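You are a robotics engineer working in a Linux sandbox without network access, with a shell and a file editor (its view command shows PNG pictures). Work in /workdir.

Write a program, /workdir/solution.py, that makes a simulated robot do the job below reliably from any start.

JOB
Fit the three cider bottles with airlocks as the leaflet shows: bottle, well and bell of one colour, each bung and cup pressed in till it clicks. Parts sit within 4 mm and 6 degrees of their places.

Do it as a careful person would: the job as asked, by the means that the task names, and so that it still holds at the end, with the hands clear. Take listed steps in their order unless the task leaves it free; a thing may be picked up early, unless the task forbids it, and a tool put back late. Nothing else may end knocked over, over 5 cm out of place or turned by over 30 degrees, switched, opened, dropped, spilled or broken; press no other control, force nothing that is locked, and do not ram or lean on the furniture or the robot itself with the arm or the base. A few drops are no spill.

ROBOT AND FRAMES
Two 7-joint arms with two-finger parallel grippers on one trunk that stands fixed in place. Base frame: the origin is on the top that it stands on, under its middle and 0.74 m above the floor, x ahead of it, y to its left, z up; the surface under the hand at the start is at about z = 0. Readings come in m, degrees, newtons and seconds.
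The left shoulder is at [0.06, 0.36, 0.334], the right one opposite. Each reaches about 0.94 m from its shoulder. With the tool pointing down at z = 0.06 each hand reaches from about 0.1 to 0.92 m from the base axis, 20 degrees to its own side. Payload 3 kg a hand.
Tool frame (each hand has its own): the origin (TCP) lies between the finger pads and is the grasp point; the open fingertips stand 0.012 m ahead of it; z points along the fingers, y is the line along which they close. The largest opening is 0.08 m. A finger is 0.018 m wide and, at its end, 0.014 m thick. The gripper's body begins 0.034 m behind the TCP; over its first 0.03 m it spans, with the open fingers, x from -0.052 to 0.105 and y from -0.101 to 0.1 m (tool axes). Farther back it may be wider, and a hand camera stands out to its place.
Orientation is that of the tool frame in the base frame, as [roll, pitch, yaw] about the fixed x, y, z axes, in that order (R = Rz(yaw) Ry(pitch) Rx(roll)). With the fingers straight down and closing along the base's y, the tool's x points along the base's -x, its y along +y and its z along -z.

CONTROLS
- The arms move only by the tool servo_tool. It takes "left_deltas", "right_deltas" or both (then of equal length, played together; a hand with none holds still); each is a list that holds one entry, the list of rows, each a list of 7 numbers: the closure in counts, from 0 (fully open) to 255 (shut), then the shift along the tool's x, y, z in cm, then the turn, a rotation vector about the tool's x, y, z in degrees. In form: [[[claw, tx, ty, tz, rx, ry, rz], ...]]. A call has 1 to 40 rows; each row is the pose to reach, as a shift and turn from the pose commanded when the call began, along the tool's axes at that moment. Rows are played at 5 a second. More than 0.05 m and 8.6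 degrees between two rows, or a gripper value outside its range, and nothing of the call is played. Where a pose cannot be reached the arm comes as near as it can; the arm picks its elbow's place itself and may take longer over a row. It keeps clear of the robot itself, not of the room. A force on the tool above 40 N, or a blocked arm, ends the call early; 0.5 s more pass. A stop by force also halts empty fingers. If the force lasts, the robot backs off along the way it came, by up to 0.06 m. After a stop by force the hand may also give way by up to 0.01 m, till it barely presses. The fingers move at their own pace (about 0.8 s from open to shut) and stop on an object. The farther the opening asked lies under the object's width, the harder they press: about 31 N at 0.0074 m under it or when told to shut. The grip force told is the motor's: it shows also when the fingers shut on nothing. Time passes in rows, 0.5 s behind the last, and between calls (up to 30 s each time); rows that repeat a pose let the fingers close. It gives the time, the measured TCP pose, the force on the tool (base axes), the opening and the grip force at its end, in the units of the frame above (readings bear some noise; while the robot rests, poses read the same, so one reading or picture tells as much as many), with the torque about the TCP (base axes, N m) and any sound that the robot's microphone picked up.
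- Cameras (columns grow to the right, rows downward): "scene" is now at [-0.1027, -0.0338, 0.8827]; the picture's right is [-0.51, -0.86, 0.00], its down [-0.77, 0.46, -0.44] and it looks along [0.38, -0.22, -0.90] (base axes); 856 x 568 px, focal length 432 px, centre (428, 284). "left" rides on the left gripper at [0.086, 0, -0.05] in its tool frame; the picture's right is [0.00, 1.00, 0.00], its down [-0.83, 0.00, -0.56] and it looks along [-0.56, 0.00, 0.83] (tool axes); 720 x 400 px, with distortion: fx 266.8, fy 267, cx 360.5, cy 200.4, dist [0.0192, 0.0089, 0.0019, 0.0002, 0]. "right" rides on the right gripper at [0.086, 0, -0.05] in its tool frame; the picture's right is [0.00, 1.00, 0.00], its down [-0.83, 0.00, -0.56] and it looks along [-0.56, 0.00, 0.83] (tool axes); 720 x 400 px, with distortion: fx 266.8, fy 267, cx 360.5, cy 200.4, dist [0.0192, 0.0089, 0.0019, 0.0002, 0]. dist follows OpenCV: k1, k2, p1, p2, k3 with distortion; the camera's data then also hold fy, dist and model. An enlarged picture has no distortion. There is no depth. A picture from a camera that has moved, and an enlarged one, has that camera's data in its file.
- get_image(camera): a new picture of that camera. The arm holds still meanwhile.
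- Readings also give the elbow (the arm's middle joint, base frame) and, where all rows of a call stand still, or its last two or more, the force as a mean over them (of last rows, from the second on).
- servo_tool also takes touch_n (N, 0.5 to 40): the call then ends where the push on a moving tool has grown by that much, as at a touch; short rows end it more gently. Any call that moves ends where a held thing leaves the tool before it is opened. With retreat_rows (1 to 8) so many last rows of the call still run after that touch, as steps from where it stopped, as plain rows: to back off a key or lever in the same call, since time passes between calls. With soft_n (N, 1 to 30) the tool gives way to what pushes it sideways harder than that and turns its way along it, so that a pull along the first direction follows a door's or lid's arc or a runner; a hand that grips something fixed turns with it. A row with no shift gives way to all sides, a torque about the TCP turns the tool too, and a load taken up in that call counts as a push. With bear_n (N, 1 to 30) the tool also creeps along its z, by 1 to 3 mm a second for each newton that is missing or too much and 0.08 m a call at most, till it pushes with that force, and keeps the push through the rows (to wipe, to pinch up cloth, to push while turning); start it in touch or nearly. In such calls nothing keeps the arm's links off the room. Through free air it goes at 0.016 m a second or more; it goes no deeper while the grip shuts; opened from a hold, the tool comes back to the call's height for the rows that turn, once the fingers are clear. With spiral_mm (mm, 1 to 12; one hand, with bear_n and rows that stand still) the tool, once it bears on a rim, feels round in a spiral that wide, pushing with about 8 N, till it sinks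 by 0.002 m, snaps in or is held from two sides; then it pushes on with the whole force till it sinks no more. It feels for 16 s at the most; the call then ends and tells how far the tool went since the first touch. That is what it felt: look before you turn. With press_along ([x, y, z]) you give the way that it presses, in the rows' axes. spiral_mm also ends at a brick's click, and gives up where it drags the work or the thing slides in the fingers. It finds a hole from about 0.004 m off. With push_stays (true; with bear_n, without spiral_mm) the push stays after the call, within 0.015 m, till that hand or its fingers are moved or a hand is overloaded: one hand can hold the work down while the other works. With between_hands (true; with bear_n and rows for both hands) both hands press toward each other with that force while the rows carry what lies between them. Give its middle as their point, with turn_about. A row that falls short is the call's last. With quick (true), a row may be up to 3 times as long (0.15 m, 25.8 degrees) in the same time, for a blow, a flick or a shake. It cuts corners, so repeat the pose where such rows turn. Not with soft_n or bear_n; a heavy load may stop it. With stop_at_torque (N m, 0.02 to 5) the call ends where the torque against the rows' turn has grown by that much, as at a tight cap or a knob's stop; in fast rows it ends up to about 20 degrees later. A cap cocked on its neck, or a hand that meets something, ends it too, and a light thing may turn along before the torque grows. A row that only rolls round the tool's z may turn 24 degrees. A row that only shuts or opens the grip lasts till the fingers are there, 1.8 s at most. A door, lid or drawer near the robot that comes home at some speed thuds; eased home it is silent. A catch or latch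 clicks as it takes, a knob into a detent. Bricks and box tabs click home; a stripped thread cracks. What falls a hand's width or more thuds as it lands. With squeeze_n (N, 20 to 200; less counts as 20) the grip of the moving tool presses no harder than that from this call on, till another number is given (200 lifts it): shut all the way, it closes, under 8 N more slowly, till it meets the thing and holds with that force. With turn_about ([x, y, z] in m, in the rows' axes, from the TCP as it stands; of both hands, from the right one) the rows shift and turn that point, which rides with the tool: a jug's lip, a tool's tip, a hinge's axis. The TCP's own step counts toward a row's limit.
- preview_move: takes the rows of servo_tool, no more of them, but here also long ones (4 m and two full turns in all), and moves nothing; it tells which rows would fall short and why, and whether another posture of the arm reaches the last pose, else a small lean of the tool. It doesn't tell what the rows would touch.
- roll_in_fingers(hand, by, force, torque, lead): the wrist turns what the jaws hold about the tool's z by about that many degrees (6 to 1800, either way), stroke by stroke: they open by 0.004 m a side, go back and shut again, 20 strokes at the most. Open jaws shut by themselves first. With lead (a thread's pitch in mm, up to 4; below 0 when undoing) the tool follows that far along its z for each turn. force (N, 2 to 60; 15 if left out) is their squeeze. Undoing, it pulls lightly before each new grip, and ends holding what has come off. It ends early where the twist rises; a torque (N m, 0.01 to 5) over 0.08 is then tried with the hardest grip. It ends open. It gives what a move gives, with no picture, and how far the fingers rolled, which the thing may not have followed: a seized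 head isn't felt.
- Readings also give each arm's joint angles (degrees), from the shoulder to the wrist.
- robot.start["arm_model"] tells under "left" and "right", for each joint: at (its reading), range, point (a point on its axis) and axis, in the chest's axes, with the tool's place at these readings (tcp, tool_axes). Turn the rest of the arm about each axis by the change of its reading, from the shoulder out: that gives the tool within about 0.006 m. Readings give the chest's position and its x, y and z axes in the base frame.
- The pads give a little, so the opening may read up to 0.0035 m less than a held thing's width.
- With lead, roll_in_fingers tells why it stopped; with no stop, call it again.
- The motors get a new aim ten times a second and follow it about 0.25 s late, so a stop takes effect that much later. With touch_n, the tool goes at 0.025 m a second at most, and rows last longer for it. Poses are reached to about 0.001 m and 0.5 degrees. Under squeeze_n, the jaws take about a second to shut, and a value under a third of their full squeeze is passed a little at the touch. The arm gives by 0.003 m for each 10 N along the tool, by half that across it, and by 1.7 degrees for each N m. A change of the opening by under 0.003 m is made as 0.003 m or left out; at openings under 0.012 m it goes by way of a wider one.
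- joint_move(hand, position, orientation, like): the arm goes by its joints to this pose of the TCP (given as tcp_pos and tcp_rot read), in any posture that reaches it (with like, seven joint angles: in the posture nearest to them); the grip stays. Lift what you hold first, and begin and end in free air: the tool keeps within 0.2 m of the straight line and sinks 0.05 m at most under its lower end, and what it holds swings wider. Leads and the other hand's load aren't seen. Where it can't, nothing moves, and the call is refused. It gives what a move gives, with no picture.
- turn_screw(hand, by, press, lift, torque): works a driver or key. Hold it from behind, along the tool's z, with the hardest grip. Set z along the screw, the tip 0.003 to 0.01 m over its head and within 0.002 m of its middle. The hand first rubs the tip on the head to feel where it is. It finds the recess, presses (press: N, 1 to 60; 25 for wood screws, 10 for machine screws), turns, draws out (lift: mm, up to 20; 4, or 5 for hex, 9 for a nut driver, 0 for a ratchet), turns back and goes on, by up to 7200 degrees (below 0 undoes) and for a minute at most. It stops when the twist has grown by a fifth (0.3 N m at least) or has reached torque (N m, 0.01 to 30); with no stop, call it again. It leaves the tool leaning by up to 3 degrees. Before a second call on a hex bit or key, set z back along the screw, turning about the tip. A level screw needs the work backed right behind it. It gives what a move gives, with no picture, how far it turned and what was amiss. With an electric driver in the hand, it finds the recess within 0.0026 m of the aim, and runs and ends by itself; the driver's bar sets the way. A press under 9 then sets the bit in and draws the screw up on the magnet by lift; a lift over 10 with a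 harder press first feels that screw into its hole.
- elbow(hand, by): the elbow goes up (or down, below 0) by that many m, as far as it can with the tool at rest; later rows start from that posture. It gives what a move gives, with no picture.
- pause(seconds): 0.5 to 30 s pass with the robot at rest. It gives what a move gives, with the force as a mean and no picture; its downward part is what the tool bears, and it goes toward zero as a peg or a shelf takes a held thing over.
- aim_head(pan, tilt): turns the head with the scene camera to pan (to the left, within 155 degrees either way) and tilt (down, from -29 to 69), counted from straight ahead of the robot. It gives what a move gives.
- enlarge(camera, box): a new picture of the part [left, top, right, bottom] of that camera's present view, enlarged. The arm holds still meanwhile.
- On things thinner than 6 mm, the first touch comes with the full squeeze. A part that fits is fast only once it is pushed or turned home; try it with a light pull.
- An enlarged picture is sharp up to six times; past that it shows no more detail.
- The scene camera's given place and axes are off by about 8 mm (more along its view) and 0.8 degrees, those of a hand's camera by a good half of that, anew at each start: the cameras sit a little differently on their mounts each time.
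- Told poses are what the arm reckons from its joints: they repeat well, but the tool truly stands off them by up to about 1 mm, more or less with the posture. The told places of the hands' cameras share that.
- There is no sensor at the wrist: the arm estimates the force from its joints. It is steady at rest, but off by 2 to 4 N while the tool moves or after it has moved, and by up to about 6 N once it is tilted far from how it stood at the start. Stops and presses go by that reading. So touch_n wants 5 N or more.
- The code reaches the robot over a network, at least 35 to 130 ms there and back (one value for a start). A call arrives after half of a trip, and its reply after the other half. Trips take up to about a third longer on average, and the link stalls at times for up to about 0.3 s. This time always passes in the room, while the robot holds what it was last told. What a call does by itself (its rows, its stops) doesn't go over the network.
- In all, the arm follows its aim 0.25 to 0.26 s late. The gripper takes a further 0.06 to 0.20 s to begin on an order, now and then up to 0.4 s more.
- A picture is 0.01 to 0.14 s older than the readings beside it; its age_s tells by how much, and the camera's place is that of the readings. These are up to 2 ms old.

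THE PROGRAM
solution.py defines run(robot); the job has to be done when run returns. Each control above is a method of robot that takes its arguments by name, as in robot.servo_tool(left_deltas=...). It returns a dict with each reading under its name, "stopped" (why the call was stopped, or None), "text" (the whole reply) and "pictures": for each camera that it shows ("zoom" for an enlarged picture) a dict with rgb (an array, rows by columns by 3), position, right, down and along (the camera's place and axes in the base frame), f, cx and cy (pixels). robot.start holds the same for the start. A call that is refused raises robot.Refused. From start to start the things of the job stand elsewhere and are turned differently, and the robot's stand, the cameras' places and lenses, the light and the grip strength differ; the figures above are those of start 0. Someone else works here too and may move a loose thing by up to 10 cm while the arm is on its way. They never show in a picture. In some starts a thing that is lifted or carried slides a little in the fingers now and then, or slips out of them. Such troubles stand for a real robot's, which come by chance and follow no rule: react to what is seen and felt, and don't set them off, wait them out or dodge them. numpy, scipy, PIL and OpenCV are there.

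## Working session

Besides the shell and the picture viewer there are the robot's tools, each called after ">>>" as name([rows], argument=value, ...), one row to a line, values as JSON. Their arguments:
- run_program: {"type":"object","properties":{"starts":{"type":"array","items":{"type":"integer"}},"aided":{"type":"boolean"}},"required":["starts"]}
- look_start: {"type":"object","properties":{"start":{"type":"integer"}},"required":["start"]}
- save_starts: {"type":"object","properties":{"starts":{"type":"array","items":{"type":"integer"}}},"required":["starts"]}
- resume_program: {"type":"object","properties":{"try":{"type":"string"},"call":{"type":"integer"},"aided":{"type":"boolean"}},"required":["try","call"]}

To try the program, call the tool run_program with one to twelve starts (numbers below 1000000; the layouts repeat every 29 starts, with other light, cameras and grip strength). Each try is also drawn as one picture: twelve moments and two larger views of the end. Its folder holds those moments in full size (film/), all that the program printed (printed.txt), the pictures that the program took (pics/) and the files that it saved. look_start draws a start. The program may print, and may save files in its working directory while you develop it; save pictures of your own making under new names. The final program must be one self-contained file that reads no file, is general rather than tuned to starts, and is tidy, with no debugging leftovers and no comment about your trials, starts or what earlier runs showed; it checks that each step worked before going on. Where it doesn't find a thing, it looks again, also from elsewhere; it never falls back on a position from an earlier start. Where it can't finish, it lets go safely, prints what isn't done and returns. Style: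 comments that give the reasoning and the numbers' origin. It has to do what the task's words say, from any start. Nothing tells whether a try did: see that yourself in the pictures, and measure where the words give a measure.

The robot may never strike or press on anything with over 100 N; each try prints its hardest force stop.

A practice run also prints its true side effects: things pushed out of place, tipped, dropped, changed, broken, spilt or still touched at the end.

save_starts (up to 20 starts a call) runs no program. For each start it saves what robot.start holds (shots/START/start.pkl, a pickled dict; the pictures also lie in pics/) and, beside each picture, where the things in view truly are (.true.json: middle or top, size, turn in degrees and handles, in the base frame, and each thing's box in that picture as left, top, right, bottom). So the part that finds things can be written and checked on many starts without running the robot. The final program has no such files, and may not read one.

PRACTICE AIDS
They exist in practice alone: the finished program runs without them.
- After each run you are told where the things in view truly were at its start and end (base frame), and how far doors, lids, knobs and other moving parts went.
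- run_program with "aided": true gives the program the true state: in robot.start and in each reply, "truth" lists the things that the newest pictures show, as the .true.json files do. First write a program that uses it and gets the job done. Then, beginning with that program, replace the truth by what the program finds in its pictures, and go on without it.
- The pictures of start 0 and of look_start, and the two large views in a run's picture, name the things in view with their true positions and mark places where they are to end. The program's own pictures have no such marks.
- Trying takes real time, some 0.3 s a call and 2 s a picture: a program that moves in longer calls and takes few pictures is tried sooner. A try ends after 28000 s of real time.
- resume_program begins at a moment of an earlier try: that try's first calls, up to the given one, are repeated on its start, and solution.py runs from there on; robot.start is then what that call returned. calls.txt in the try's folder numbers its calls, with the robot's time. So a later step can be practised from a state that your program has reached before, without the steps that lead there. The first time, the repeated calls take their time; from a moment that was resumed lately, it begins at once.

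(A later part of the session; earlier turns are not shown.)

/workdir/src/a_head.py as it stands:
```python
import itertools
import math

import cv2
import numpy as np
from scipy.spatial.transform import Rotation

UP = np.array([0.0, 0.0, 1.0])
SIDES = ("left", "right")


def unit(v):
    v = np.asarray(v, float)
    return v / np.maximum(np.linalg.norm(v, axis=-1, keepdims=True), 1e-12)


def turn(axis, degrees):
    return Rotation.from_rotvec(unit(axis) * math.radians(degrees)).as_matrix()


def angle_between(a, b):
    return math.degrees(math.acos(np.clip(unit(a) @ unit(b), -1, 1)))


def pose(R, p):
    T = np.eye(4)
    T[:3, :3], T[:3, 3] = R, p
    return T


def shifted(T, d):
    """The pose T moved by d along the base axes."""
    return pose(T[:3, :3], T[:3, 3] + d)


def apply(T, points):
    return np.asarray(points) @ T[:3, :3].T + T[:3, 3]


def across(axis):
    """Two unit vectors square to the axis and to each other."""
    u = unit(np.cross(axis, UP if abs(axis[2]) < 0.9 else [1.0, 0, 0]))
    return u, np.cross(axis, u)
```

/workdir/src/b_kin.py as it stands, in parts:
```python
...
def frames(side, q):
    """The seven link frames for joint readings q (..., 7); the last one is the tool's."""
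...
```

View /workdir/start0/pics/000_scene.png

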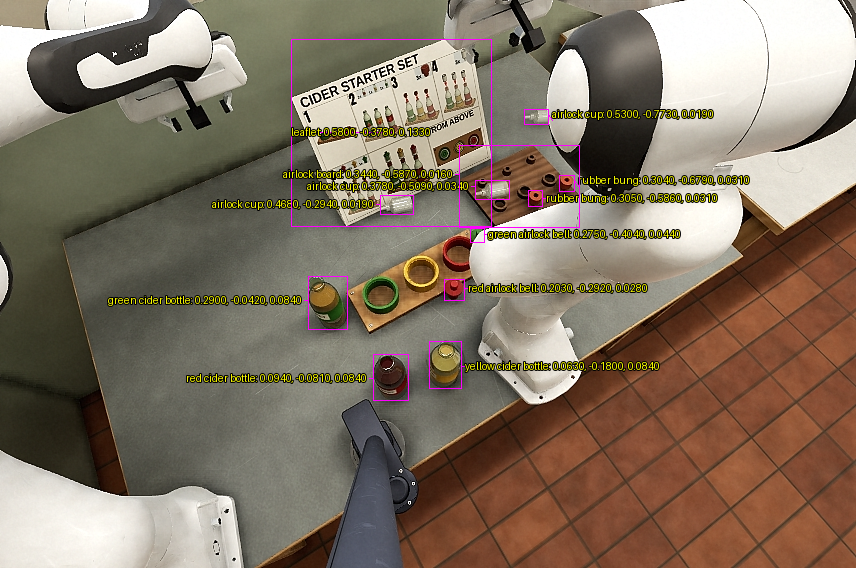

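```bash
cd /workdir; cat tmp/mont.py tmp/show.py; python3 - <<'E'
import json,glob
for s in range(29):
    seen={}
    for f in sorted(glob.glob(f'shots/{s}/pics/*.true.json')):
        J=json.load(open(f))
        L=J if isinstance(J,list) else J.get('things',J)
        for t in L:
            seen[(t['name'],tuple(round(c,3) for c in t['centre']))]=t
    out=[]
    for (n,c),t in sorted(seen.items()):
        n=n.replace('airlock ','').replace('cider ','').replace('rubber ','').replace('green','g').replace('yellow','y').replace('red','r').replace('bottle','B').replace('leaflet','L')
        out.append(f"{n}({c[0]*100:.0f},{c[1]*100:.0f},{c[2]*1000:.0f}"+(f",t{t['tilt']:.0f}" if t['tilt']>3 else '')+')')
    print(s,' '.join(out))
E
```

```text
import cv2,numpy as np,sys,os
def mont(ims,cols=2,w=720,h=400,out='/workdir/tmp/m.jpg',labels=None):
    if os.path.exists(out): os.remove(out)
    T=[]
    for k,im in enumerate(ims):
        s=min(w/im.shape[1],h/im.shape[0]); r=cv2.resize(im,(int(im.shape[1]*s),int(im.shape[0]*s)),interpolation=cv2.INTER_AREA if s<1 else cv2.INTER_CUBIC)
        t=np.zeros((h,w,3),np.uint8); t[:r.shape[0],:r.shape[1]]=r[:h,:w]
        if labels: cv2.putText(t,str(labels[k]),(4,16),0,0.5,(0,0,0),3); cv2.putText(t,str(labels[k]),(4,16),0,0.5,(0,255,255),1)
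        T.append(t)
    while len(T)%cols: T.append(np.zeros((h,w,3),np.uint8))
    cv2.imwrite(out,np.vstack([np.hstack(T[i:i+cols]) for i in range(0,len(T),cols)]),[1,90])
if __name__=='__main__':
    cols,w,h=map(int,sys.argv[1:4]); f=sys.argv[4:]
    mont([cv2.imread(x) for x in f],cols,w,h,labels=[os.path.basename(x)[:-4] for x in f])
import pickle,sys
sys.path.insert(0,'/workdir/tmp'); from mont import mont
S=pickle.load(open(sys.argv[1]+'/shots.pkl','rb'))
idx=[int(a) for a in sys.argv[2:]] or range(len(S))
mont([S[i]['rgb'][:,:,::-1] for i in idx],3,560,311,labels=[f"{i} {S[i]['tag']}" for i in idx])
0 board(34,-59,16) cup(38,-51,34,t90) cup(47,-29,19,t90) cup(53,-77,19,t90) g bell(28,-40,44) g B(29,-4,84) L(58,-38,133) r bell(20,-29,28) r B(9,-8,84) bung(30,-68,31) bung(30,-59,31) y B(6,-18,84)
1 cup(14,-9,19,t90) cup(16,-27,19,t90) cup(41,16,19,t90) g bell(40,-11,28) g B(25,36,84) L(60,10,133) r bell(18,-17,28) r B(14,18,84) bung(17,-34,16) bung(34,1,16) bung(38,-43,16) y bell(26,-6,44) y B(40,44,84)
2 board(37,-4,16) cup(24,-10,19,t91) cup(34,16,19,t90) cup(52,4,19,t90) g bell(13,13,23,t128) g B(30,68,84) L(61,29,133) r bell(44,10,28) r B(38,49,84) bung(16,18,16,t180) bung(17,-19,16) bung(52,-11,16) y bell(53,-3,28)
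3 board(28,-15,16) cup(14,-18,19,t90) cup(32,-6,34,t90) cup(38,-4,34,t91) g bell(38,-14,43) g B(34,47,84) L(61,10,133) r bell(32,-19,43) r B(40,30,84) bung(16,-0,16,t180) bung(23,-18,31) bung(34,-32,16) y bell(34,7,28) y B(23,54,84)
4 board(34,-44,16) cup(18,-25,19,t90) cup(30,-30,19,t90) cup(50,-55,19,t90) g bell(41,-24,28) g B(3,18,84) L(61,-7,133) r bell(37,-57,28) r B(44,21,84) bung(20,-34,14,t80) bung(22,-34,27,t32) bung(35,-14,13,t65) y bell(43,-8,28) y B(41,4,84)
5 board(36,-60,16) cup(46,-54,34,t90) g bell(43,-46,28) g B(16,4,84) L(62,-20,133) r bell(47,-67,43) r B(43,13,84) bung(26,-24,32) bung(35,-36,13,t65) bung(43,-37,16) y bell(29,-51,43) y B(41,0,84)
6 board(33,-45,16) cup(27,-42,34,t90) cup(36,-63,19,t90) cup(44,-22,19,t90) g bell(17,-27,28) g B(8,22,84) L(58,-10,133) r B(14,-5,84) bung(22,-10,32) bung(42,-60,16) bung(45,-51,31) y bell(38,-55,43) y B(33,24,84)
7 board(32,-32,16) cup(27,-23,34,t90) cup(40,2,19,t90) cup(49,-37,19,t90) g bell(17,-27,28) g B(44,31,84) L(60,-6,133) r B(22,31,84) bung(19,-20,16) bung(36,-49,16) bung(43,-17,16) y bell(29,-5,44) y B(39,20,84)
8 board(32,-42,16) cup(18,-27,19,t90) cup(26,-46,34,t90) cup(38,-17,19,t90) g bell(38,-47,43) g B(22,26,84) L(57,-6,133) r B(12,-12,84) bung(33,-57,16) bung(38,-26,16) bung(41,-11,16) y bell(25,-28,28) y B(13,6,84)
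9 board(28,-10,16) cup(18,-14,34,t90) cup(24,-4,34,t90) cup(41,18,19,t90) g bell(14,-21,28) g B(35,32,84) L(54,18,133) r bell(43,-19,28) r B(26,58,84) bung(27,7,32) bung(35,5,16) bung(37,-24,16) y bell(26,-28,28) y B(44,50,84)
10 board(31,-33,16) cup(46,-41,19,t90) cup(47,-34,19,t90) g bell(36,-37,43) g B(38,34,84) L(62,7,133) r bell(46,-16,18,t77) r B(15,20,84) bung(14,-26,16) bung(17,-6,16) bung(36,-8,16) y bell(25,-15,44) y B(42,24,84)
11 board(32,-39,16) cup(23,-10,35,t90) cup(25,-23,19,t90) cup(47,-48,19,t91) g bell(28,-50,43) g B(31,20,84) L(61,-9,133) r bell(17,-16,28) r B(11,7,84) bung(18,-35,14,t64) bung(32,-24,14,t90) bung(34,-6,16) y bell(43,-4,28) y B(22,33,84)
12 board(30,-42,16) cup(30,-30,34,t90) cup(36,-6,20,t63) cup(37,-60,19,t90) g bell(44,-17,28) g B(23,28,84) L(61,-13,133) r bell(36,-20,28) r B(39,12,84) bung(20,-27,16) bung(31,-44,31) y bell(41,-48,28) y B(17,13,84)
13 board(34,-33,16) cup(41,-13,19,t90) cup(46,-1,19,t90) cup(46,-12,19,t90) g B(26,41,84) L(59,5,133) r bell(17,-29,28) r B(41,32,84) bung(17,-5,16) bung(36,-31,30,t90) bung(47,-31,16) y bell(21,-19,18,t77) y B(42,9,84)
14 board(26,-51,16) cup(42,-23,19,t90) cup(43,-14,19,t90) cup(45,-62,19,t90) g B(22,12,84) L(62,-22,133) r bell(24,-20,44) r B(38,12,84) bung(16,-16,16) bung(33,-43,31) y bell(31,-30,44) y B(15,-6,84)
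15 board(32,-16,16) cup(16,0,19,t90) cup(44,-31,19,t90) cup(50,-24,19,t90) g bell(29,-30,28) g B(29,54,84) L(60,21,133) r bell(36,1,28) r B(42,15,84) bung(18,-20,16) bung(28,5,32) bung(47,-12,16) y bell(18,18,28) y B(27,39,84)
16 board(30,-34,16) cup(23,-37,34,t90) cup(25,-58,19,t90) cup(49,-13,19,t90) g bell(34,-35,43) g B(40,16,84) L(60,-2,133) r bell(30,-19,18,t77) r B(9,15,84) bung(15,1,16) bung(34,-49,16) bung(38,3,16) y bell(13,-9,28,t180) y B(37,26,84)
17 cup(21,-26,20,t63) cup(27,-10,34,t90) cup(31,7,19,t91) g bell(37,-24,28) g B(38,46,84) L(54,32,133) r bell(19,12,28) r B(37,37,84) bung(16,-7,16) bung(17,25,16) bung(36,14,16) y bell(48,-8,28) y B(22,48,84)
18 board(33,-28,16) cup(29,-10,35,t90) cup(34,-43,19,t90) cup(51,-30,19,t90) g bell(39,-11,28) g B(39,44,84) L(60,11,133) r bell(20,-13,18,t77) r B(40,13,84) bung(17,-28,16) bung(37,5,16) bung(40,-5,16) y bell(46,-39,28) y B(9,13,84)
19 board(32,-6,16) cup(16,-13,19,t90) cup(26,-20,19,t91) cup(40,-21,19,t90) g bell(16,6,28) g B(16,68,84) L(59,34,133) r bell(56,-1,18,t76) r B(41,25,84) bung(20,26,16) bung(29,-13,31) bung(38,17,16) y bell(28,10,44) y B(40,46,84)
20 board(29,-5,16) cup(13,9,19,t90) cup(35,-7,34,t90) cup(41,15,19,t90) g bell(48,-11,28) g B(36,66,84) L(61,19,133) r bell(33,2,43) r B(39,43,84) bung(17,-1,31) bung(18,6,16) bung(39,-18,16) y bell(18,-11,43) y B(49,54,84)
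21 board(32,-24,16) cup(32,-1,35,t90) cup(35,10,19,t90) cup(43,-45,20,t63) g bell(46,-21,28) g B(24,36,84) L(61,14,133) r bell(37,-10,28) r B(13,-3,84) bung(16,-25,16) bung(19,-8,13,t65) bung(25,-28,31) y bell(29,-42,28) y B(38,34,84)
22 board(31,-25,16) cup(12,-13,19,t90) cup(14,-16,20,t63) cup(37,13,19,t90) g bell(40,-25,43) g B(24,31,84) L(61,15,133) r bell(27,-35,43) r B(13,16,84) bung(31,-44,16) bung(37,-36,31) bung(40,-42,16) y bell(34,3,28) y B(38,34,84)
23 board(32,-18,16) cup(21,-32,19,t90) cup(35,-34,19,t90) cup(41,-0,19,t90) g bell(26,-12,43) g B(41,25,84) L(62,17,133) r bell(16,4,28) bung(16,-9,16) bung(38,-15,31) bung(38,8,16,t180) y bell(47,-21,28) y B(26,40,84)
24 board(32,-46,16) cup(24,-35,34,t90) cup(41,-69,19,t90) g bell(25,-60,28) g B(29,19,84) L(60,-17,133) r bell(42,-62,28) r B(18,5,84) bung(15,-21,16) bung(38,-29,16,t180) bung(43,-55,31) y bell(41,-27,28) y B(38,9,84)
25 board(32,-16,16) cup(14,-11,20,t63) cup(28,-15,34,t90) cup(47,5,19,t90) g bell(49,-23,28) g B(39,27,84) L(59,15,133) r bell(23,8,44) r B(43,44,84) bung(18,-16,16) bung(31,-30,16) bung(37,-20,31) y bell(49,-14,28) y B(40,16,84)
26 board(30,-17,16) cup(18,-1,19,t91) cup(34,-24,34,t90) cup(39,-35,19,t90) g bell(45,-18,28) g B(24,42,84) L(61,8,133) r bell(43,-33,28) r B(41,24,84) bung(18,10,14,t90) bung(20,-31,16) bung(37,1,16) y bell(40,10,23,t128) y B(33,37,84)
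27 board(34,-38,16) cup(39,-17,19,t90) cup(41,-22,19,t90) g bell(30,-45,43) g B(40,8,84) L(60,6,133) r bell(30,-22,28) r B(21,22,84) bung(33,-53,16) bung(41,-9,16) bung(44,-54,16,t180) y bell(14,-10,28) y B(42,24,84)
28 board(32,-5,16) cup(16,13,19,t90) cup(28,0,34,t90) cup(47,-8,19,t91) g bell(14,-8,28) g B(24,64,84) L(61,20,133) r bell(45,-15,28) r B(41,46,84) bung(17,-17,16) bung(24,-22,16) bung(37,-20,16) y bell(36,2,43) y B(34,61,84)
```

```bash
cd /workdir; python3 - <<'E'
import pickle
for r in ['007_start1','011_start1','012_start5','012_start28']:
    S=pickle.load(open(f'runs/{r}/shots.pkl','rb'))
    print(r,[(i,p['cam'],p['tag'],p['rgb'].shape[:2],round(p['f'])) for i,p in enumerate(S)])
print(S[0].keys()); print(S[0]['truth'][0])
E
```

```text
007_start1 [(0, 'right', 'bung pre', (400, 720), 267), (1, 'right', 'bung pre zoom', (399, 720), 533), (2, 'right', 'bung held', (400, 720), 267), (3, 'left', 'bung', (399, 720), 1602), (4, 'right', 'bell pre', (400, 720), 267), (5, 'right', 'bell pre zoom', (399, 720), 533), (6, 'right', 'bell held', (400, 720), 267), (7, 'left', 'bell', (399, 720), 1330), (8, 'right', '', (400, 720), 267), (9, 'right', 'cup', (399, 720), 1185), (10, 'left', 'bottle pre', (400, 720), 267), (11, 'left', 'bottle held', (400, 720), 267), (12, 'right', 'bottle', (399, 720), 592), (13, 'right', 'bottle neck', (399, 720), 1604), (14, 'right', 'bottle foot', (399, 720), 1602)]
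011_start1 [(0, 'left', 'bottle over well', (400, 720), 267), (1, 'left', 'bottle in well', (400, 720), 267), (2, 'left', 'neck', (399, 720), 1520), (3, 'right', 'bung over neck', (400, 720), 267), (4, 'right', 'bung over neck', (399, 720), 632), (5, 'right', 'bung in', (399, 720), 632), (6, 'right', 'cup pre', (400, 720), 267), (7, 'right', 'cup held', (399, 720), 431), (8, 'right', 'cup over', (400, 720), 267), (9, 'right', 'cup over', (399, 720), 399), (10, 'scene', '', (568, 856), 367), (11, 'scene', 'cup over', (568, 856), 3476), (12, 'scene', 'cup in', (568, 856), 3476)]
012_start5 [(0, 'scene', 'scene', (568, 856), 327), (1, 'scene', 'scene left', (568, 856), 327), (2, 'scene', 'scene right', (568, 856), 327), (3, 'left', 'left parked', (400, 720), 267), (4, 'right', 'post', (400, 720), 267), (5, 'right', 'post', (399, 720), 270)]
012_start28 [(0, 'scene', 'scene', (568, 856), 346), (1, 'scene', 'scene left', (568, 856), 346), (2, 'scene', 'scene right', (568, 856), 346), (3, 'left', 'left parked', (400, 720), 267), (4, 'right', 'post', (400, 720), 267), (5, 'right', 'post', (399, 720), 270)]
dict_keys(['position', 'right', 'down', 'along', 'f', 'cx', 'cy', 'age_s', 'rgb', 'cam', 'tag', 'truth', 'T', 'w'])
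{'name': 'green cider bottle', 'centre': [0.245, 0.643, 0.084], 'size': [0.058, 0.058, 0.168], 'yaw': -138.0, 'tilt': 0, 'foot_top_z': [0.0, 0.168]}
```

```bash
cd /workdir; python3 tmp/show.py runs/011_start1; cp tmp/m.jpg tmp/m1.jpg; python3 tmp/show.py runs/007_start1; cp tmp/m.jpg tmp/m2.jpg; python3 tmp/mont.py 3 640 425 shots/{2,4,13,16,22,26}/pics/000_scene.png
```

```text
(no output)
```

View /workdir/tmp/m1.jpg

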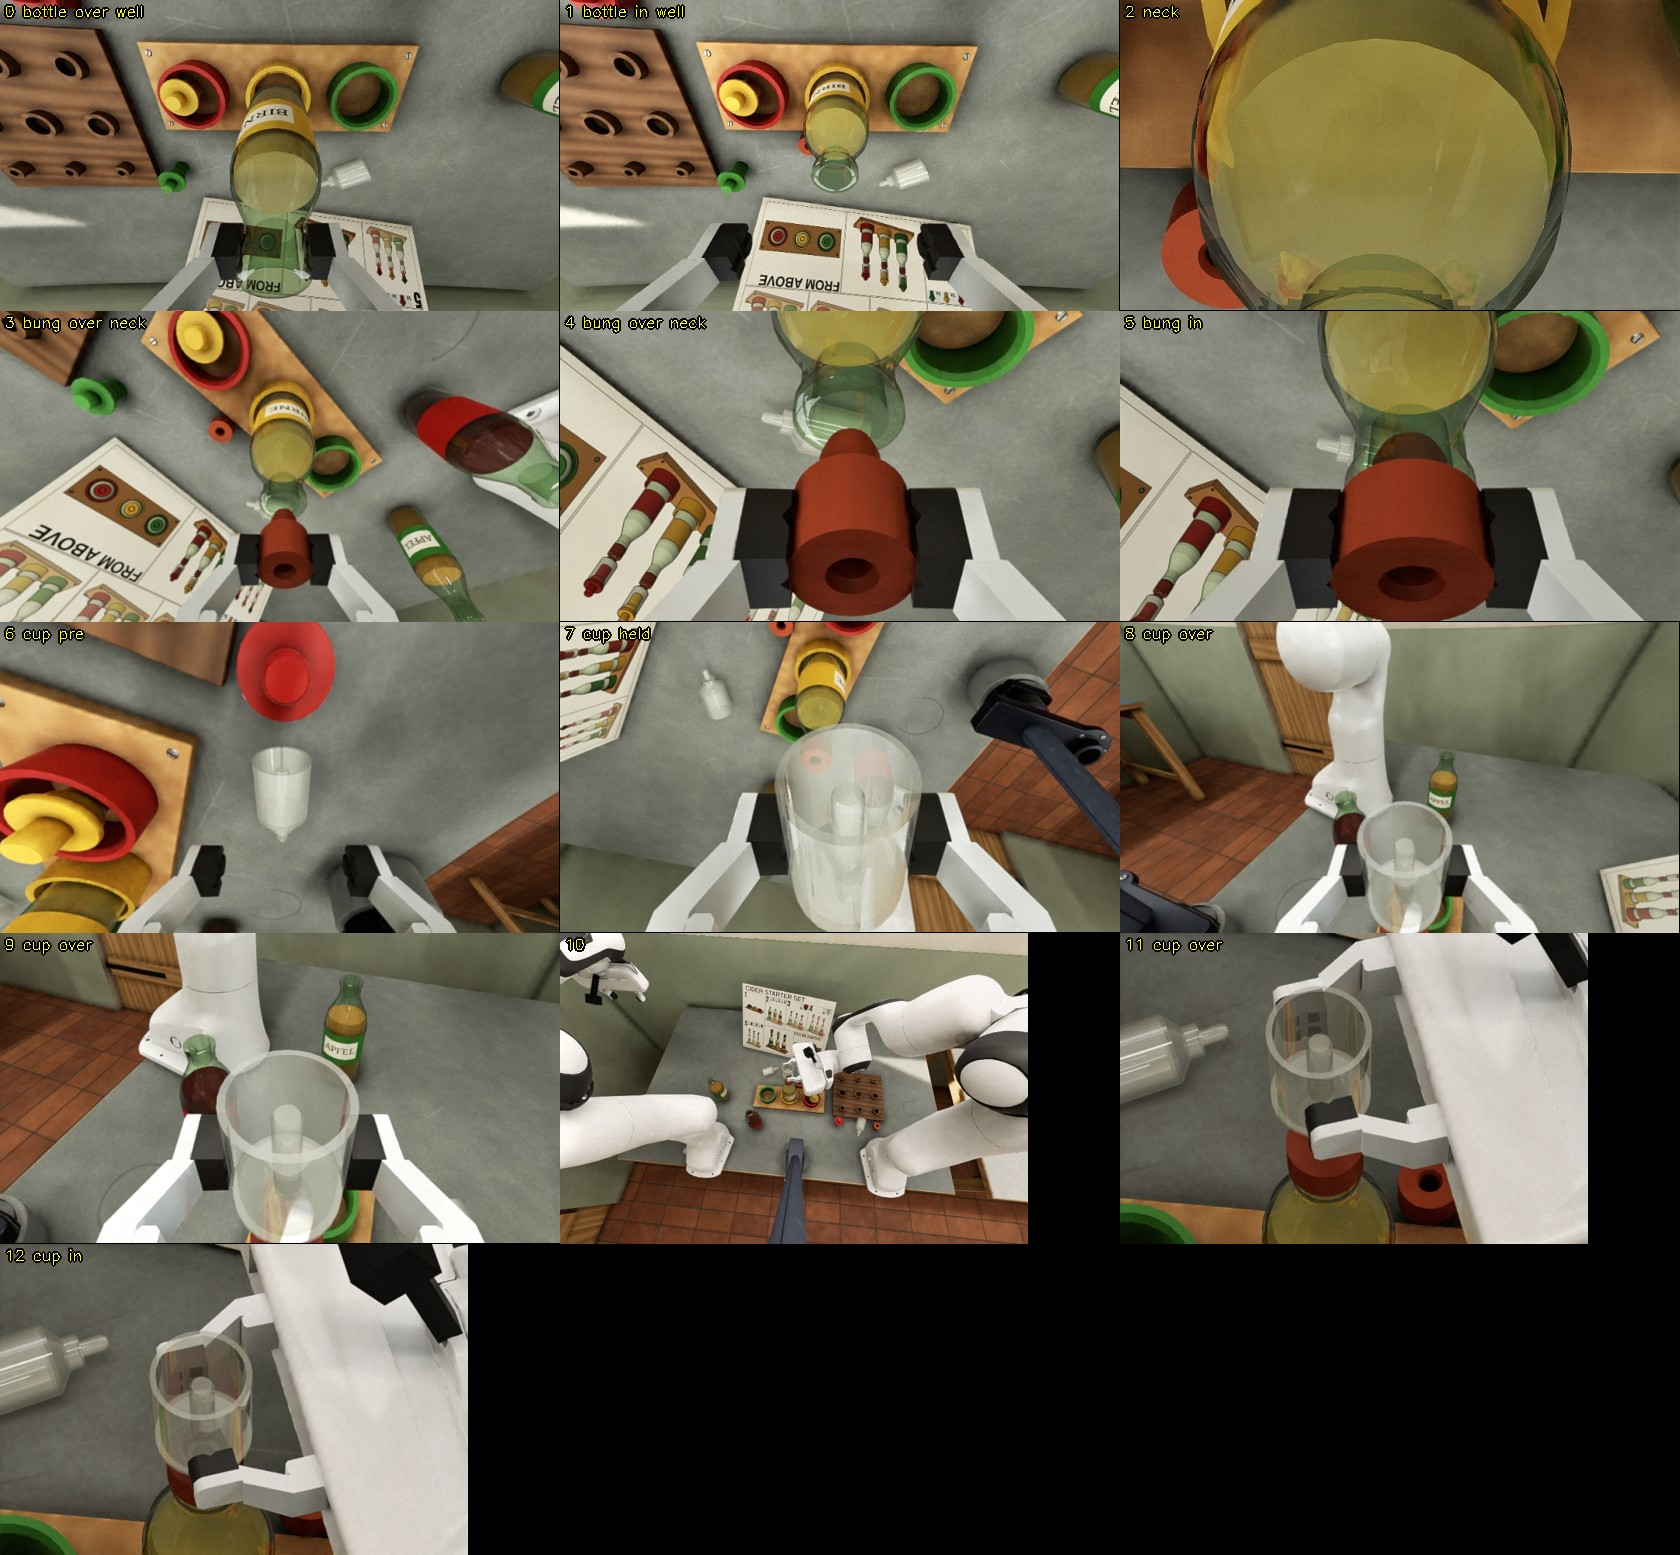

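View /workdir/tmp/m2.jpg

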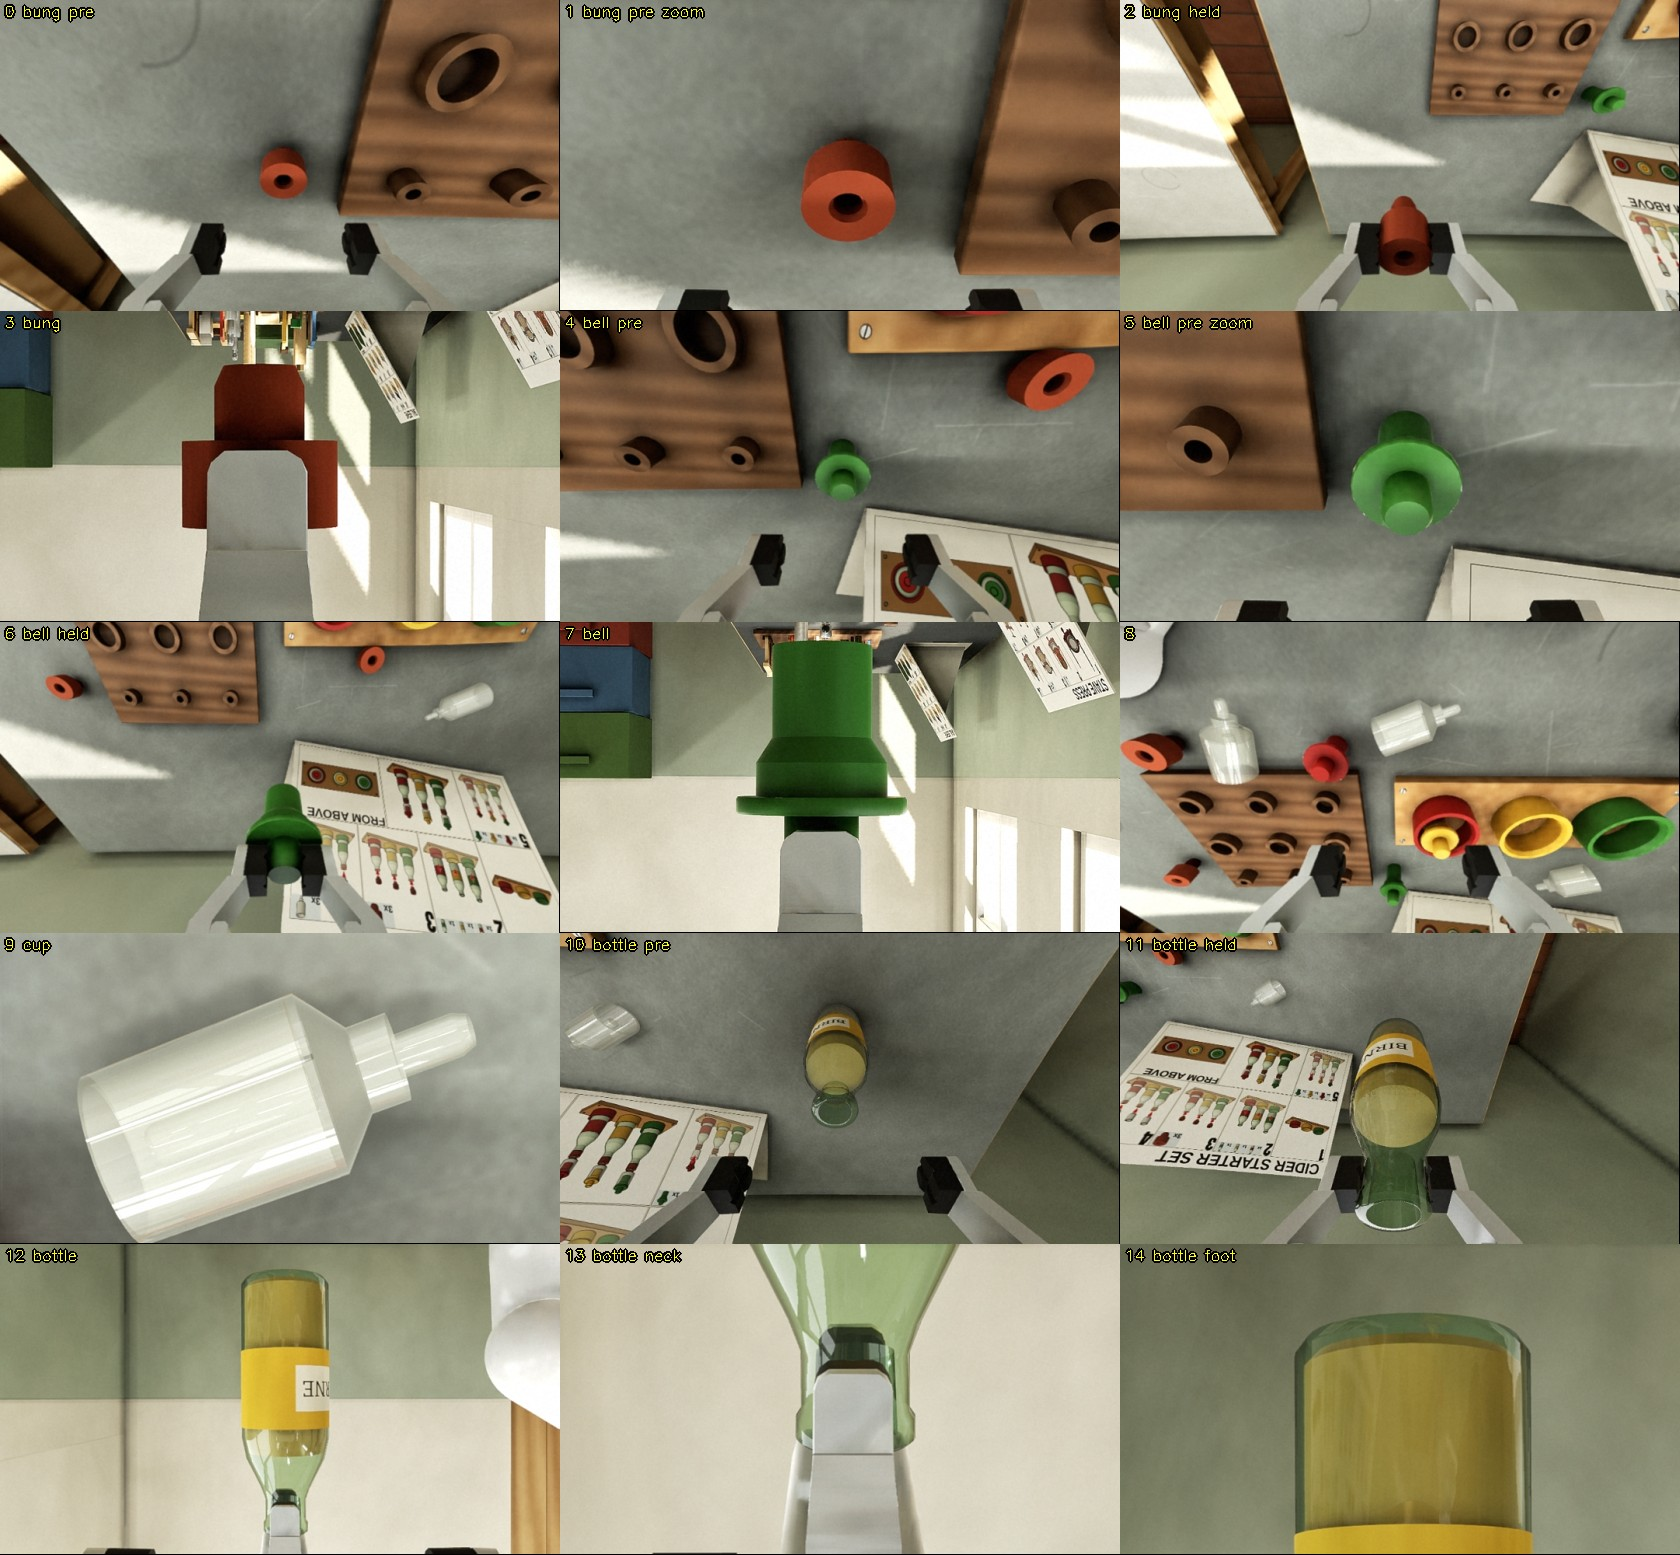

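View /workdir/tmp/m.jpg

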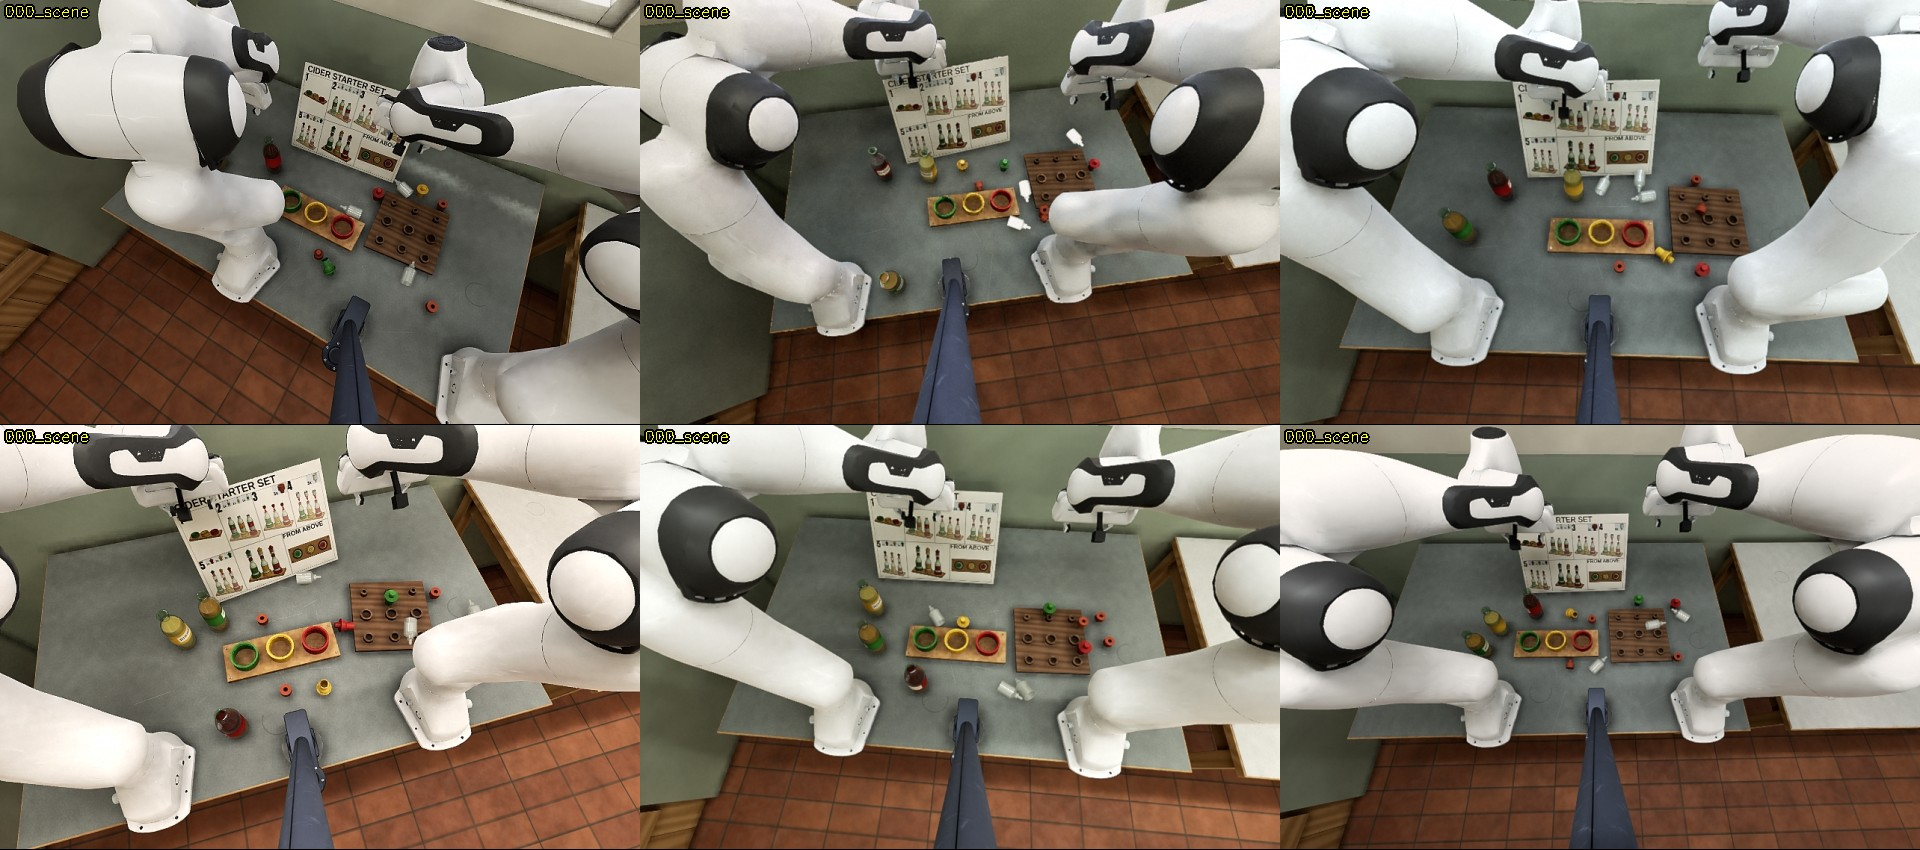

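```bash
cd /workdir; cat src/p6.py; head -c 9000 runs/013_start28/printed.txt
```

```text
def run(robot):
    p = P(robot); rng = np.random.default_rng(1); log = []
    for side in SIDES:
        p.sv(side, shifted(p.T(side), [0, 0, 0.15]))
    q = np.array([0, -60, 0, 100, 0, 70, 0.0]); p.jm('left', frames('left', q)[6], q)
    for i in range(70):
        q0 = p.q('right'); size = (10, 25, 45, 70)[i % 4]
        for _ in range(20000):
            q = q0 + rng.uniform(-size, size, 7) + 0.25 * (np.array([0, -10, 0, 110, 0, 80, -40]) - q0) * size / 70
            if (np.minimum(q - Q_LOW, Q_HIGH - q) < 8).any(): continue
            F = frames('right', q0 + np.linspace(0, 1, 12)[:, None] * (q - q0))[:, 2:, :3, 3]
            if F[1:, :, 2].min() > 0.38 and F[-1, :, 0].max() < 0.65 and F[-1, -1, 0] > 0.25 and F[-1, :, 1].max() < -0.05 and frames('right', q)[6, 2, 2] < 0.2: break
        t0 = p.last['t']
        try:
            p.jm('right', frames('right', q)[6], q); log.append((q0, q, p.q('right'), p.last['t'] - t0, extra(p.last)))
        except robot.Refused as e: log.append((q0, q, None, 0, str(e)))
        pickle.dump(log, open('log.pkl', 'wb'))
> servo_tool real 1.1 t 1.8 stopped None []
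   q [-21.4 -28.9  -2.7 121.2  -1.2  87.6 -23.7] p [0.4182 0.5267 0.5105] err mm [-0.3  0.4 -0.2] F [-1.4, -0.2, -0.6] w 0.08 0.0
> servo_tool real 1.0 t 3.3 stopped None []
   q [38.6 21.5  5.7 73.9 -2.1 84.7 44.1] p [0.5508 0.0963 0.437 ] err mm [-0.6  0.1 -0.7] F [1.2, -0.1, -0.6] w 0.08 0.1
> joint_move real 3.0 t 8.0 stopped None []
   from [-21.4 -28.9  -2.7 121.3  -1.3  87.5 -23.7] asked [  0. -60.   0. 100.   0.  70.   0.] got [-161.2  -50.8   -5.4   98.4  147.1  155.7  -21.3] err mm [ 0.1681  0.1    -0.2329]
> joint_move real 1.6 t 9.8 stopped None []
   from [38.5 21.5  5.7 73.9 -2.1 84.7 44. ] asked [28.7 20.1 -0.2 67.8 -1.9 90.2 36.9] got [28.5 20.1  0.  68.  -2.  90.2 37. ] err mm [-0.7825  0.4586 -0.3532]
> joint_move real 1.3 t 12.0 stopped None []
   from [28.5 20.1  0.  68.  -2.  90.2 37. ] asked [ 26.1  -6.8  -0.3  95.3 -12.5 101.7  27.3] got [ 27.   -6.7  -1.   95.2 -12.6 101.7  27.5] err mm [0.39   0.9237 0.0388]
> joint_move real 1.2 t 13.9 stopped None []
   from [ 27.   -6.7  -1.   95.2 -12.6 101.7  27.5] asked [ -3.5  29.2 -44.3  79.9  34.3  76.8  48.1] got [ -5.1  28.7 -42.   79.8  33.4  76.5  48.6] err mm [ 0.2984  0.3041 -0.63  ]
> joint_move real 0.6 t 14.9 stopped None []
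   from [ -5.1  28.7 -42.   79.8  33.4  76.5  48.6] asked [-12.   31.7 -45.   73.6  23.1  70.1  39.3] got [-11.4  32.3 -46.4  73.2  24.1  70.7  38.9] err mm [-0.4969 -0.609  -0.0798]
> joint_move real 1.0 t 16.5 stopped None []
   from [-11.4  32.3 -46.4  73.2  24.1  70.7  38.9] asked [ 11.6   4.7 -61.4  69.5   1.6  76.5  19.9] got [  8.    3.8 -56.8  69.8   0.5  76.4  20.4] err mm [-0.3687  0.9384  0.1092]
> joint_move real 1.1 t 18.3 stopped None []
   from [  8.    3.8 -56.8  69.8   0.5  76.4  20.4] asked [  0.4  18.3 -78.6  66.  -42.8  39.3 -14.8] got [ -0.3  17.2 -76.7  65.8 -44.4  40.  -14.6] err mm [-0.2083  0.423   0.1936]
> joint_move real 2.1 t 21.8 stopped None []
   from [ -0.3  17.2 -76.7  65.8 -44.4  40.  -14.6] asked [ -12.2    5.3   -3.7   51.2 -100.3   95.7  -82.3] got [ -6.2   5.1 -10.8  51.5 -99.2  95.1 -82.1] err mm [-0.1337 -0.7125 -0.1545]
> joint_move real 0.9 t 23.0 stopped None []
   from [ -6.2   5.1 -10.8  51.5 -99.2  95.1 -82.1] asked [  1.5   2.9 -18.8  62.1 -93.2  86.9 -88.3] got [ -6.4   2.9 -10.3  62.2 -94.   87.3 -88.5] err mm [-0.2595 -0.207   0.0924]
> joint_move real 0.8 t 24.3 stopped None []
   from [ -6.4   2.9 -10.3  62.2 -94.   87.3 -88.5] asked [ -3.3   4.6  -9.4  62.7 -81.8 110.  -86.3] got [ -4.2   4.1  -8.4  63.3 -81.8 109.7 -86. ] err mm [ 0.1058 -0.0008 -0.1929]
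> joint_move real 1.3 t 26.3 stopped None []
   from [ -4.2   4.1  -8.4  63.3 -81.8 109.7 -86. ] asked [ 26.8 -38.1 -17.3  76.3 -57.8  82.4 -87.7] got [ 26.1 -37.9 -17.3  76.1 -57.1  82.2 -88. ] err mm [ 0.4648 -0.1379 -0.3784]
> joint_move real 1.3 t 28.2 stopped None []
   from [ 26.1 -37.9 -17.3  76.1 -57.1  82.2 -88. ] asked [-16.3 -31.8  -9.9  81.6 -37.1  41.5 -37. ] got [-16.4 -31.7  -9.9  81.7 -36.8  41.3 -37. ] err mm [ 0.5198 -0.2669  0.096 ]
> joint_move real 1.0 t 29.4 stopped None []
   from [-16.4 -31.7  -9.9  81.7 -36.8  41.3 -37. ] asked [-20.3 -22.7  -9.2  78.8 -42.   42.4 -39.6] got [-19.6 -22.6  -9.7  78.8 -42.2  42.4 -39.4] err mm [ 0.7395 -1.1314 -0.8016]
> joint_move real 1.2 t 31.5 stopped None []
   from [-19.6 -22.6  -9.7  78.8 -42.2  42.4 -39.4] asked [-11.7 -21.6 -32.   98.2 -60.8  62.1 -23.8] got [-12.8 -21.2 -31.2  98.  -60.1  61.9 -24.1] err mm [1.0085 0.596  1.002 ]
> joint_move real 1.4 t 34.0 stopped None []
   from [-12.8 -21.2 -31.2  98.  -60.1  61.9 -24.1] asked [ 27.4  -4.6 -56.7  94.7 -55.9  76.7 -37.4] got [ 23.1  -4.3 -52.8  94.8 -55.4  76.4 -37.4] err mm [-0.8359 -0.2499  0.5005]
> joint_move real 1.9 t 37.0 stopped None []
   from [ 23.1  -4.3 -52.8  94.8 -55.4  76.4 -37.4] asked [ 41.9 -47.2 -60.1 104.7 -51.7  24.5  27.2] got [ 28.2 -33.7 -56.2 107.9 -17.7  16.    5.7] err mm [ 0.3111 -0.0547  0.0801]
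> joint_move real 1.0 t 38.7 stopped None []
   from [ 28.2 -33.7 -56.2 107.9 -17.7  16.    5.7] asked [ 31.  -26.2 -57.  116.9 -10.8  27.9  -2. ] got [ 30.  -25.5 -56.3 116.8  -9.1  27.9  -3.1] err mm [-0.1204 -0.3596  0.6312]
> joint_move real 1.2 t 40.6 stopped None []
   from [ 30.  -25.5 -56.3 116.8  -9.1  27.9  -3.1] asked [ 26.2 -29.8 -45.6 103.7 -28.3  31.4   0.6] got [ 24.3 -28.9 -44.5 103.9 -26.   31.1  -0.7] err mm [ 0.3206  0.451  -0.9513]
> joint_move real 1.3 t 42.5 stopped None []
   from [ 24.3 -28.9 -44.5 103.9 -26.   31.1  -0.7] asked [  4.4 -22.1 -46.2  91.5  20.9   9.3   3.2] got [  4.1 -22.1 -46.   91.7  20.9   9.2   3.5] err mm [ 0.1119  0.1823 -0.6525]
> joint_move real 1.3 t 44.5 stopped None []
   from [  4.1 -22.1 -46.   91.7  20.9   9.2   3.5] asked [ 28.5 -27.5 -46.2 125.4 -11.2  28.8 -40.9] got [ 27.6 -27.  -45.4 125.6 -10.   28.5 -41.6] err mm [ 0.4437  0.9827 -0.9616]
> joint_move real 0.5 t 45.4 stopped None []
   from [ 27.6 -27.  -45.4 125.6 -10.   28.5 -41.6] asked [ 24.4 -25.7 -50.6 120.6 -11.2  29.8 -35.5] got [ 23.9 -25.4 -50.3 120.6  -9.7  29.7 -36.6] err mm [ 0.1241 -0.4145 -0.5933]
> joint_move real 1.4 t 47.6 stopped None []
   from [ 23.9 -25.4 -50.3 120.6  -9.7  29.7 -36.6] asked [ 28.9 -20.9 -27.3 104.5 -28.6  28.9 -55. ] got [ 29.6 -21.  -27.9 104.4 -29.   29.1 -54.9] err mm [ 0.0668 -1.1892 -0.0684]
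> joint_move real 1.9 t 50.0 stopped None []
   from [ 29.6 -21.  -27.9 104.4 -29.   29.1 -54.9] asked [ 29.9 -12.6 -56.6 124.7 -19.3  30.4 -14.9] got [ 29.1 -12.5 -55.8 124.9 -19.5  30.2 -14.5] err mm [0.0825 0.5163 0.5019]
> joint_move real 1.9 t 52.8 stopped None []
   from [ 29.1 -12.5 -55.8 124.9 -19.5  30.2 -14.5] asked [  2.4  -4.4  17.8  51.5 -61.9  73.5 -35.6] got [ 12.9  -3.6   9.   50.4 -63.3  74.5 -35.8] err mm [0.7009 0.5963 0.5589]
> joint_move real 0.9 t 53.8 stopped None []
   from [ 12.9  -3.6   9.   50.4 -63.3  74.5 -35.8] asked [ 16.9   2.3   4.1  55.1 -55.   82.5 -27.8] got [ 12.7   2.2   8.7  55.2 -55.6  82.5 -27.8] err mm [-0.2708  0.2964  0.5551]
> joint_move real 0.9 t 55.1 stopped None []
   from [ 12.7   2.2   8.7  55.2 -55.6  82.5 -27.8] asked [ 31.8 -19.    1.7  57.9 -31.1  78.2 -40.6] got [ 30.  -18.8   2.5  57.5 -29.9  78.2 -40.9] err mm [ 0.3482 -0.1277  0.1717]
> joint_move real 1.2 t 57.0 stopped None []
   from [ 30.  -18.8   2.5  57.5 -29.9  78.2 -40.9] asked [ 12.9  17.1 -24.2  71.5  -0.1 117.2  -7.1] got [ 12.3  16.9 -23.4  71.6  -0.3 117.1  -6.9] err mm [-0.1771 -0.3039  0.1424]
> joint_move real 1.3 t 59.0 stopped None []
   from [ 12.3  16.9 -23.4  71.6  -0.3 117.1  -6.9] asked [ 49.6  10.4 -55.9  24.4  56.9 143.5 -60.4] got [ 47.4   8.8 -47.3  25.7  50.5 142.1 -60. ] err mm [-0.0356  0.1917  0.1343]
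> joint_move real 1.0 t 60.0 stopped None []
   from [ 47.4   8.8 -47.3  25.7  50.5 142.1 -60. ] asked [ 52.2   4.1 -42.9  25.8  43.  133.4 -67.9] got [ 54.8   3.7 -45.   26.8  42.4 132.9 -68.2] err mm [0.7674 0.2482 0.3223]
> joint_move real 1.1 t 61.6 stopped None []
   from [ 54.8   3.7 -45.   26.8  42.4 132.9 -68.2] asked [ 28.6 -19.1 -61.5  50.9  39.5 109.6 -64.4] got [ 32.2 -20.9 -61.1  50.7  36.  108.9 -63. ] err mm [-1.1393 -0.5099  0.4619]
> joint_move real 0.8 t 62.9 stopped None []
   from [ 32.2 -20.9 -61.1  50.7  36.  108.9 -63. ] asked [ 30.9 -19.5 -77.7  54.3  63.6  93.8 -58.9] got [ 32.6 -21.2 -76.2  54.   60.2  92.7 -58.3] err mm [-0.3488  0.7814  0.5331]
> joint_move real 1.4 t 64.9 stopped None []
   from [ 32.6 -21.2 -76.2  54.   60.2  92.7 -58.3] asked [-14.9  -4.5 -53.   60.3  56.4 133.5 -93.3] got [-13.1  -4.9 -54.1  60.4  56.  133.1 -93. ] err mm [0.6872 0.4875 0.4026]
> joint_move real 0.8 t 65.9 stopped None []
   from [-13.1  -4.9 -54.1  60.4  56.  133.1 -93. ] asked [-12.7 -13.1 -51.9  68.   64.  130.7 -95.2] got [-11.9 -13.5 -52.1  68.   63.5 130.5 -94.9] err mm [-0.4083  0.5156  0.097 ]
> joint_move real 0.7 t 67.2 stopped None []
   from [-11.9 -13.5 -52.1  68.   63.5 130.5 -94.9] asked [ -0.3 -28.1 -40.9  87.7  79.5 109.1 -73.9] got [  1.5 -28.6 -41.6  87.5  78.5 108.6 -73.7] err mm [ 0.3249 -0.3719 -0.1152]
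> joint_move real 1.1 t 69.2 stopped None []
   from [  1.5 -28.6 -41.6  87.5  78.5 108.6 -73.7] asked [ 26.1 -48.7 -53.4 132.3  53.5  85.  -48.5] got [ 18.5 -41.4 -50.2 131.4  59.   91.8 -52.1] err mm [0.6648 0.4233 0.3486]
> joint_move real 1.4 t 71.6 stopped None []
   from [ 18.5 -41.4 -50.2 131.4  59.   91.8 -52.1] asked [  79.9   13.7 -106.3  122.3   56.7  143.2  -48.7] got [  78.4   15.4 -105.4  122.    57.2  144.4  -49.6] err mm [0.3196 0.3737 0.8284]
> joint_move real 1.0 t 72.7 stopped None []
   from [  78.4   15.4 -105.4  122.    57.2  144.4  -49.6] asked [ 67.1  23.2 -92.6 121.3  46.2 148.9 -44.4] got [ 67.6  20.5 -92.2 121.8  46.5 147.3 -42. ] err mm [0.0104 0.5109 0.2504]
> joint_move real 1.0 t 74.3 stopped None []
   from [ 67.6  20.5 -92.2 121.8  46.5 147.3 -42. ] asked [ 85.1  -6.9 -87.2 109.9  22.7 153.  -49.8] got [ 85.4  -8.1 -87.1 110.1  23.1 152.6 -48.1] err mm [ 0.1006 -0.1603  0.2019]
> joint_move real 1.0 t 7
```

```bash
cd /workdir; cat src/a_head.py src/b_kin.py > tmp/kin.py; python3 - <<'E'
import sys; sys.path.insert(0,'tmp')
from kin import *
import pickle
np.set_printoptions(precision=1,suppress=True,linewidth=170)
L=pickle.load(open('runs/013_start28/log.pkl','rb'))
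for i,(q0,q,g,dt,ex) in enumerate(L):
    if g is None or abs(g-q).max()>12:
        print(i,'from',q0,'asked',q,'got',g,dt,ex, 'tcp', frames('right',q0)[6,:3,3]*100, frames('right',q)[6,:3,3]*100)
E
grep -h -i -A6 "preview" runs/*/printed.txt | head -60
```

```text
3 from [ -5.1  28.7 -42.   79.8  33.4  76.5  48.6] asked [-47.7  43.5 -21.6  39.5  88.3  29.   27.9] got None 0 it found no way there; nothing moved tcp [ 64.4 -74.4  38.5] [  54.2 -107.9   67.5]
15 from [ 23.1  -4.3 -52.8  94.8 -55.4  76.4 -37.4] asked [ 41.9 -47.2 -60.1 104.7 -51.7  24.5  27.2] got [ 28.2 -33.7 -56.2 107.9 -17.7  16.    5.7] 3.0 [] tcp [ 48.7 -79.3  60.4] [ 50.4 -77.   74.6]
39 from [  82.8    6.5 -113.4  110.8   39.   164.8  -30.1] asked [ 36.8  53.1 -98.1  61.3 -39.2 163.1 -70.1] got None 0 it found no way there; nothing moved tcp [ 33.8 -39.6  55.4] [ 40.8 -43.3  67.3]
51 from [ -18.6    9.9  -27.2   31.8   29.5  112.2 -127.7] asked [ -59.9    4.3    2.2   63.3   55.4   81.2 -175.8] got None 0 it found no way there; nothing moved tcp [ 49.6 -58.7  84.3] [ 50.2 -76.7  81.1]
```

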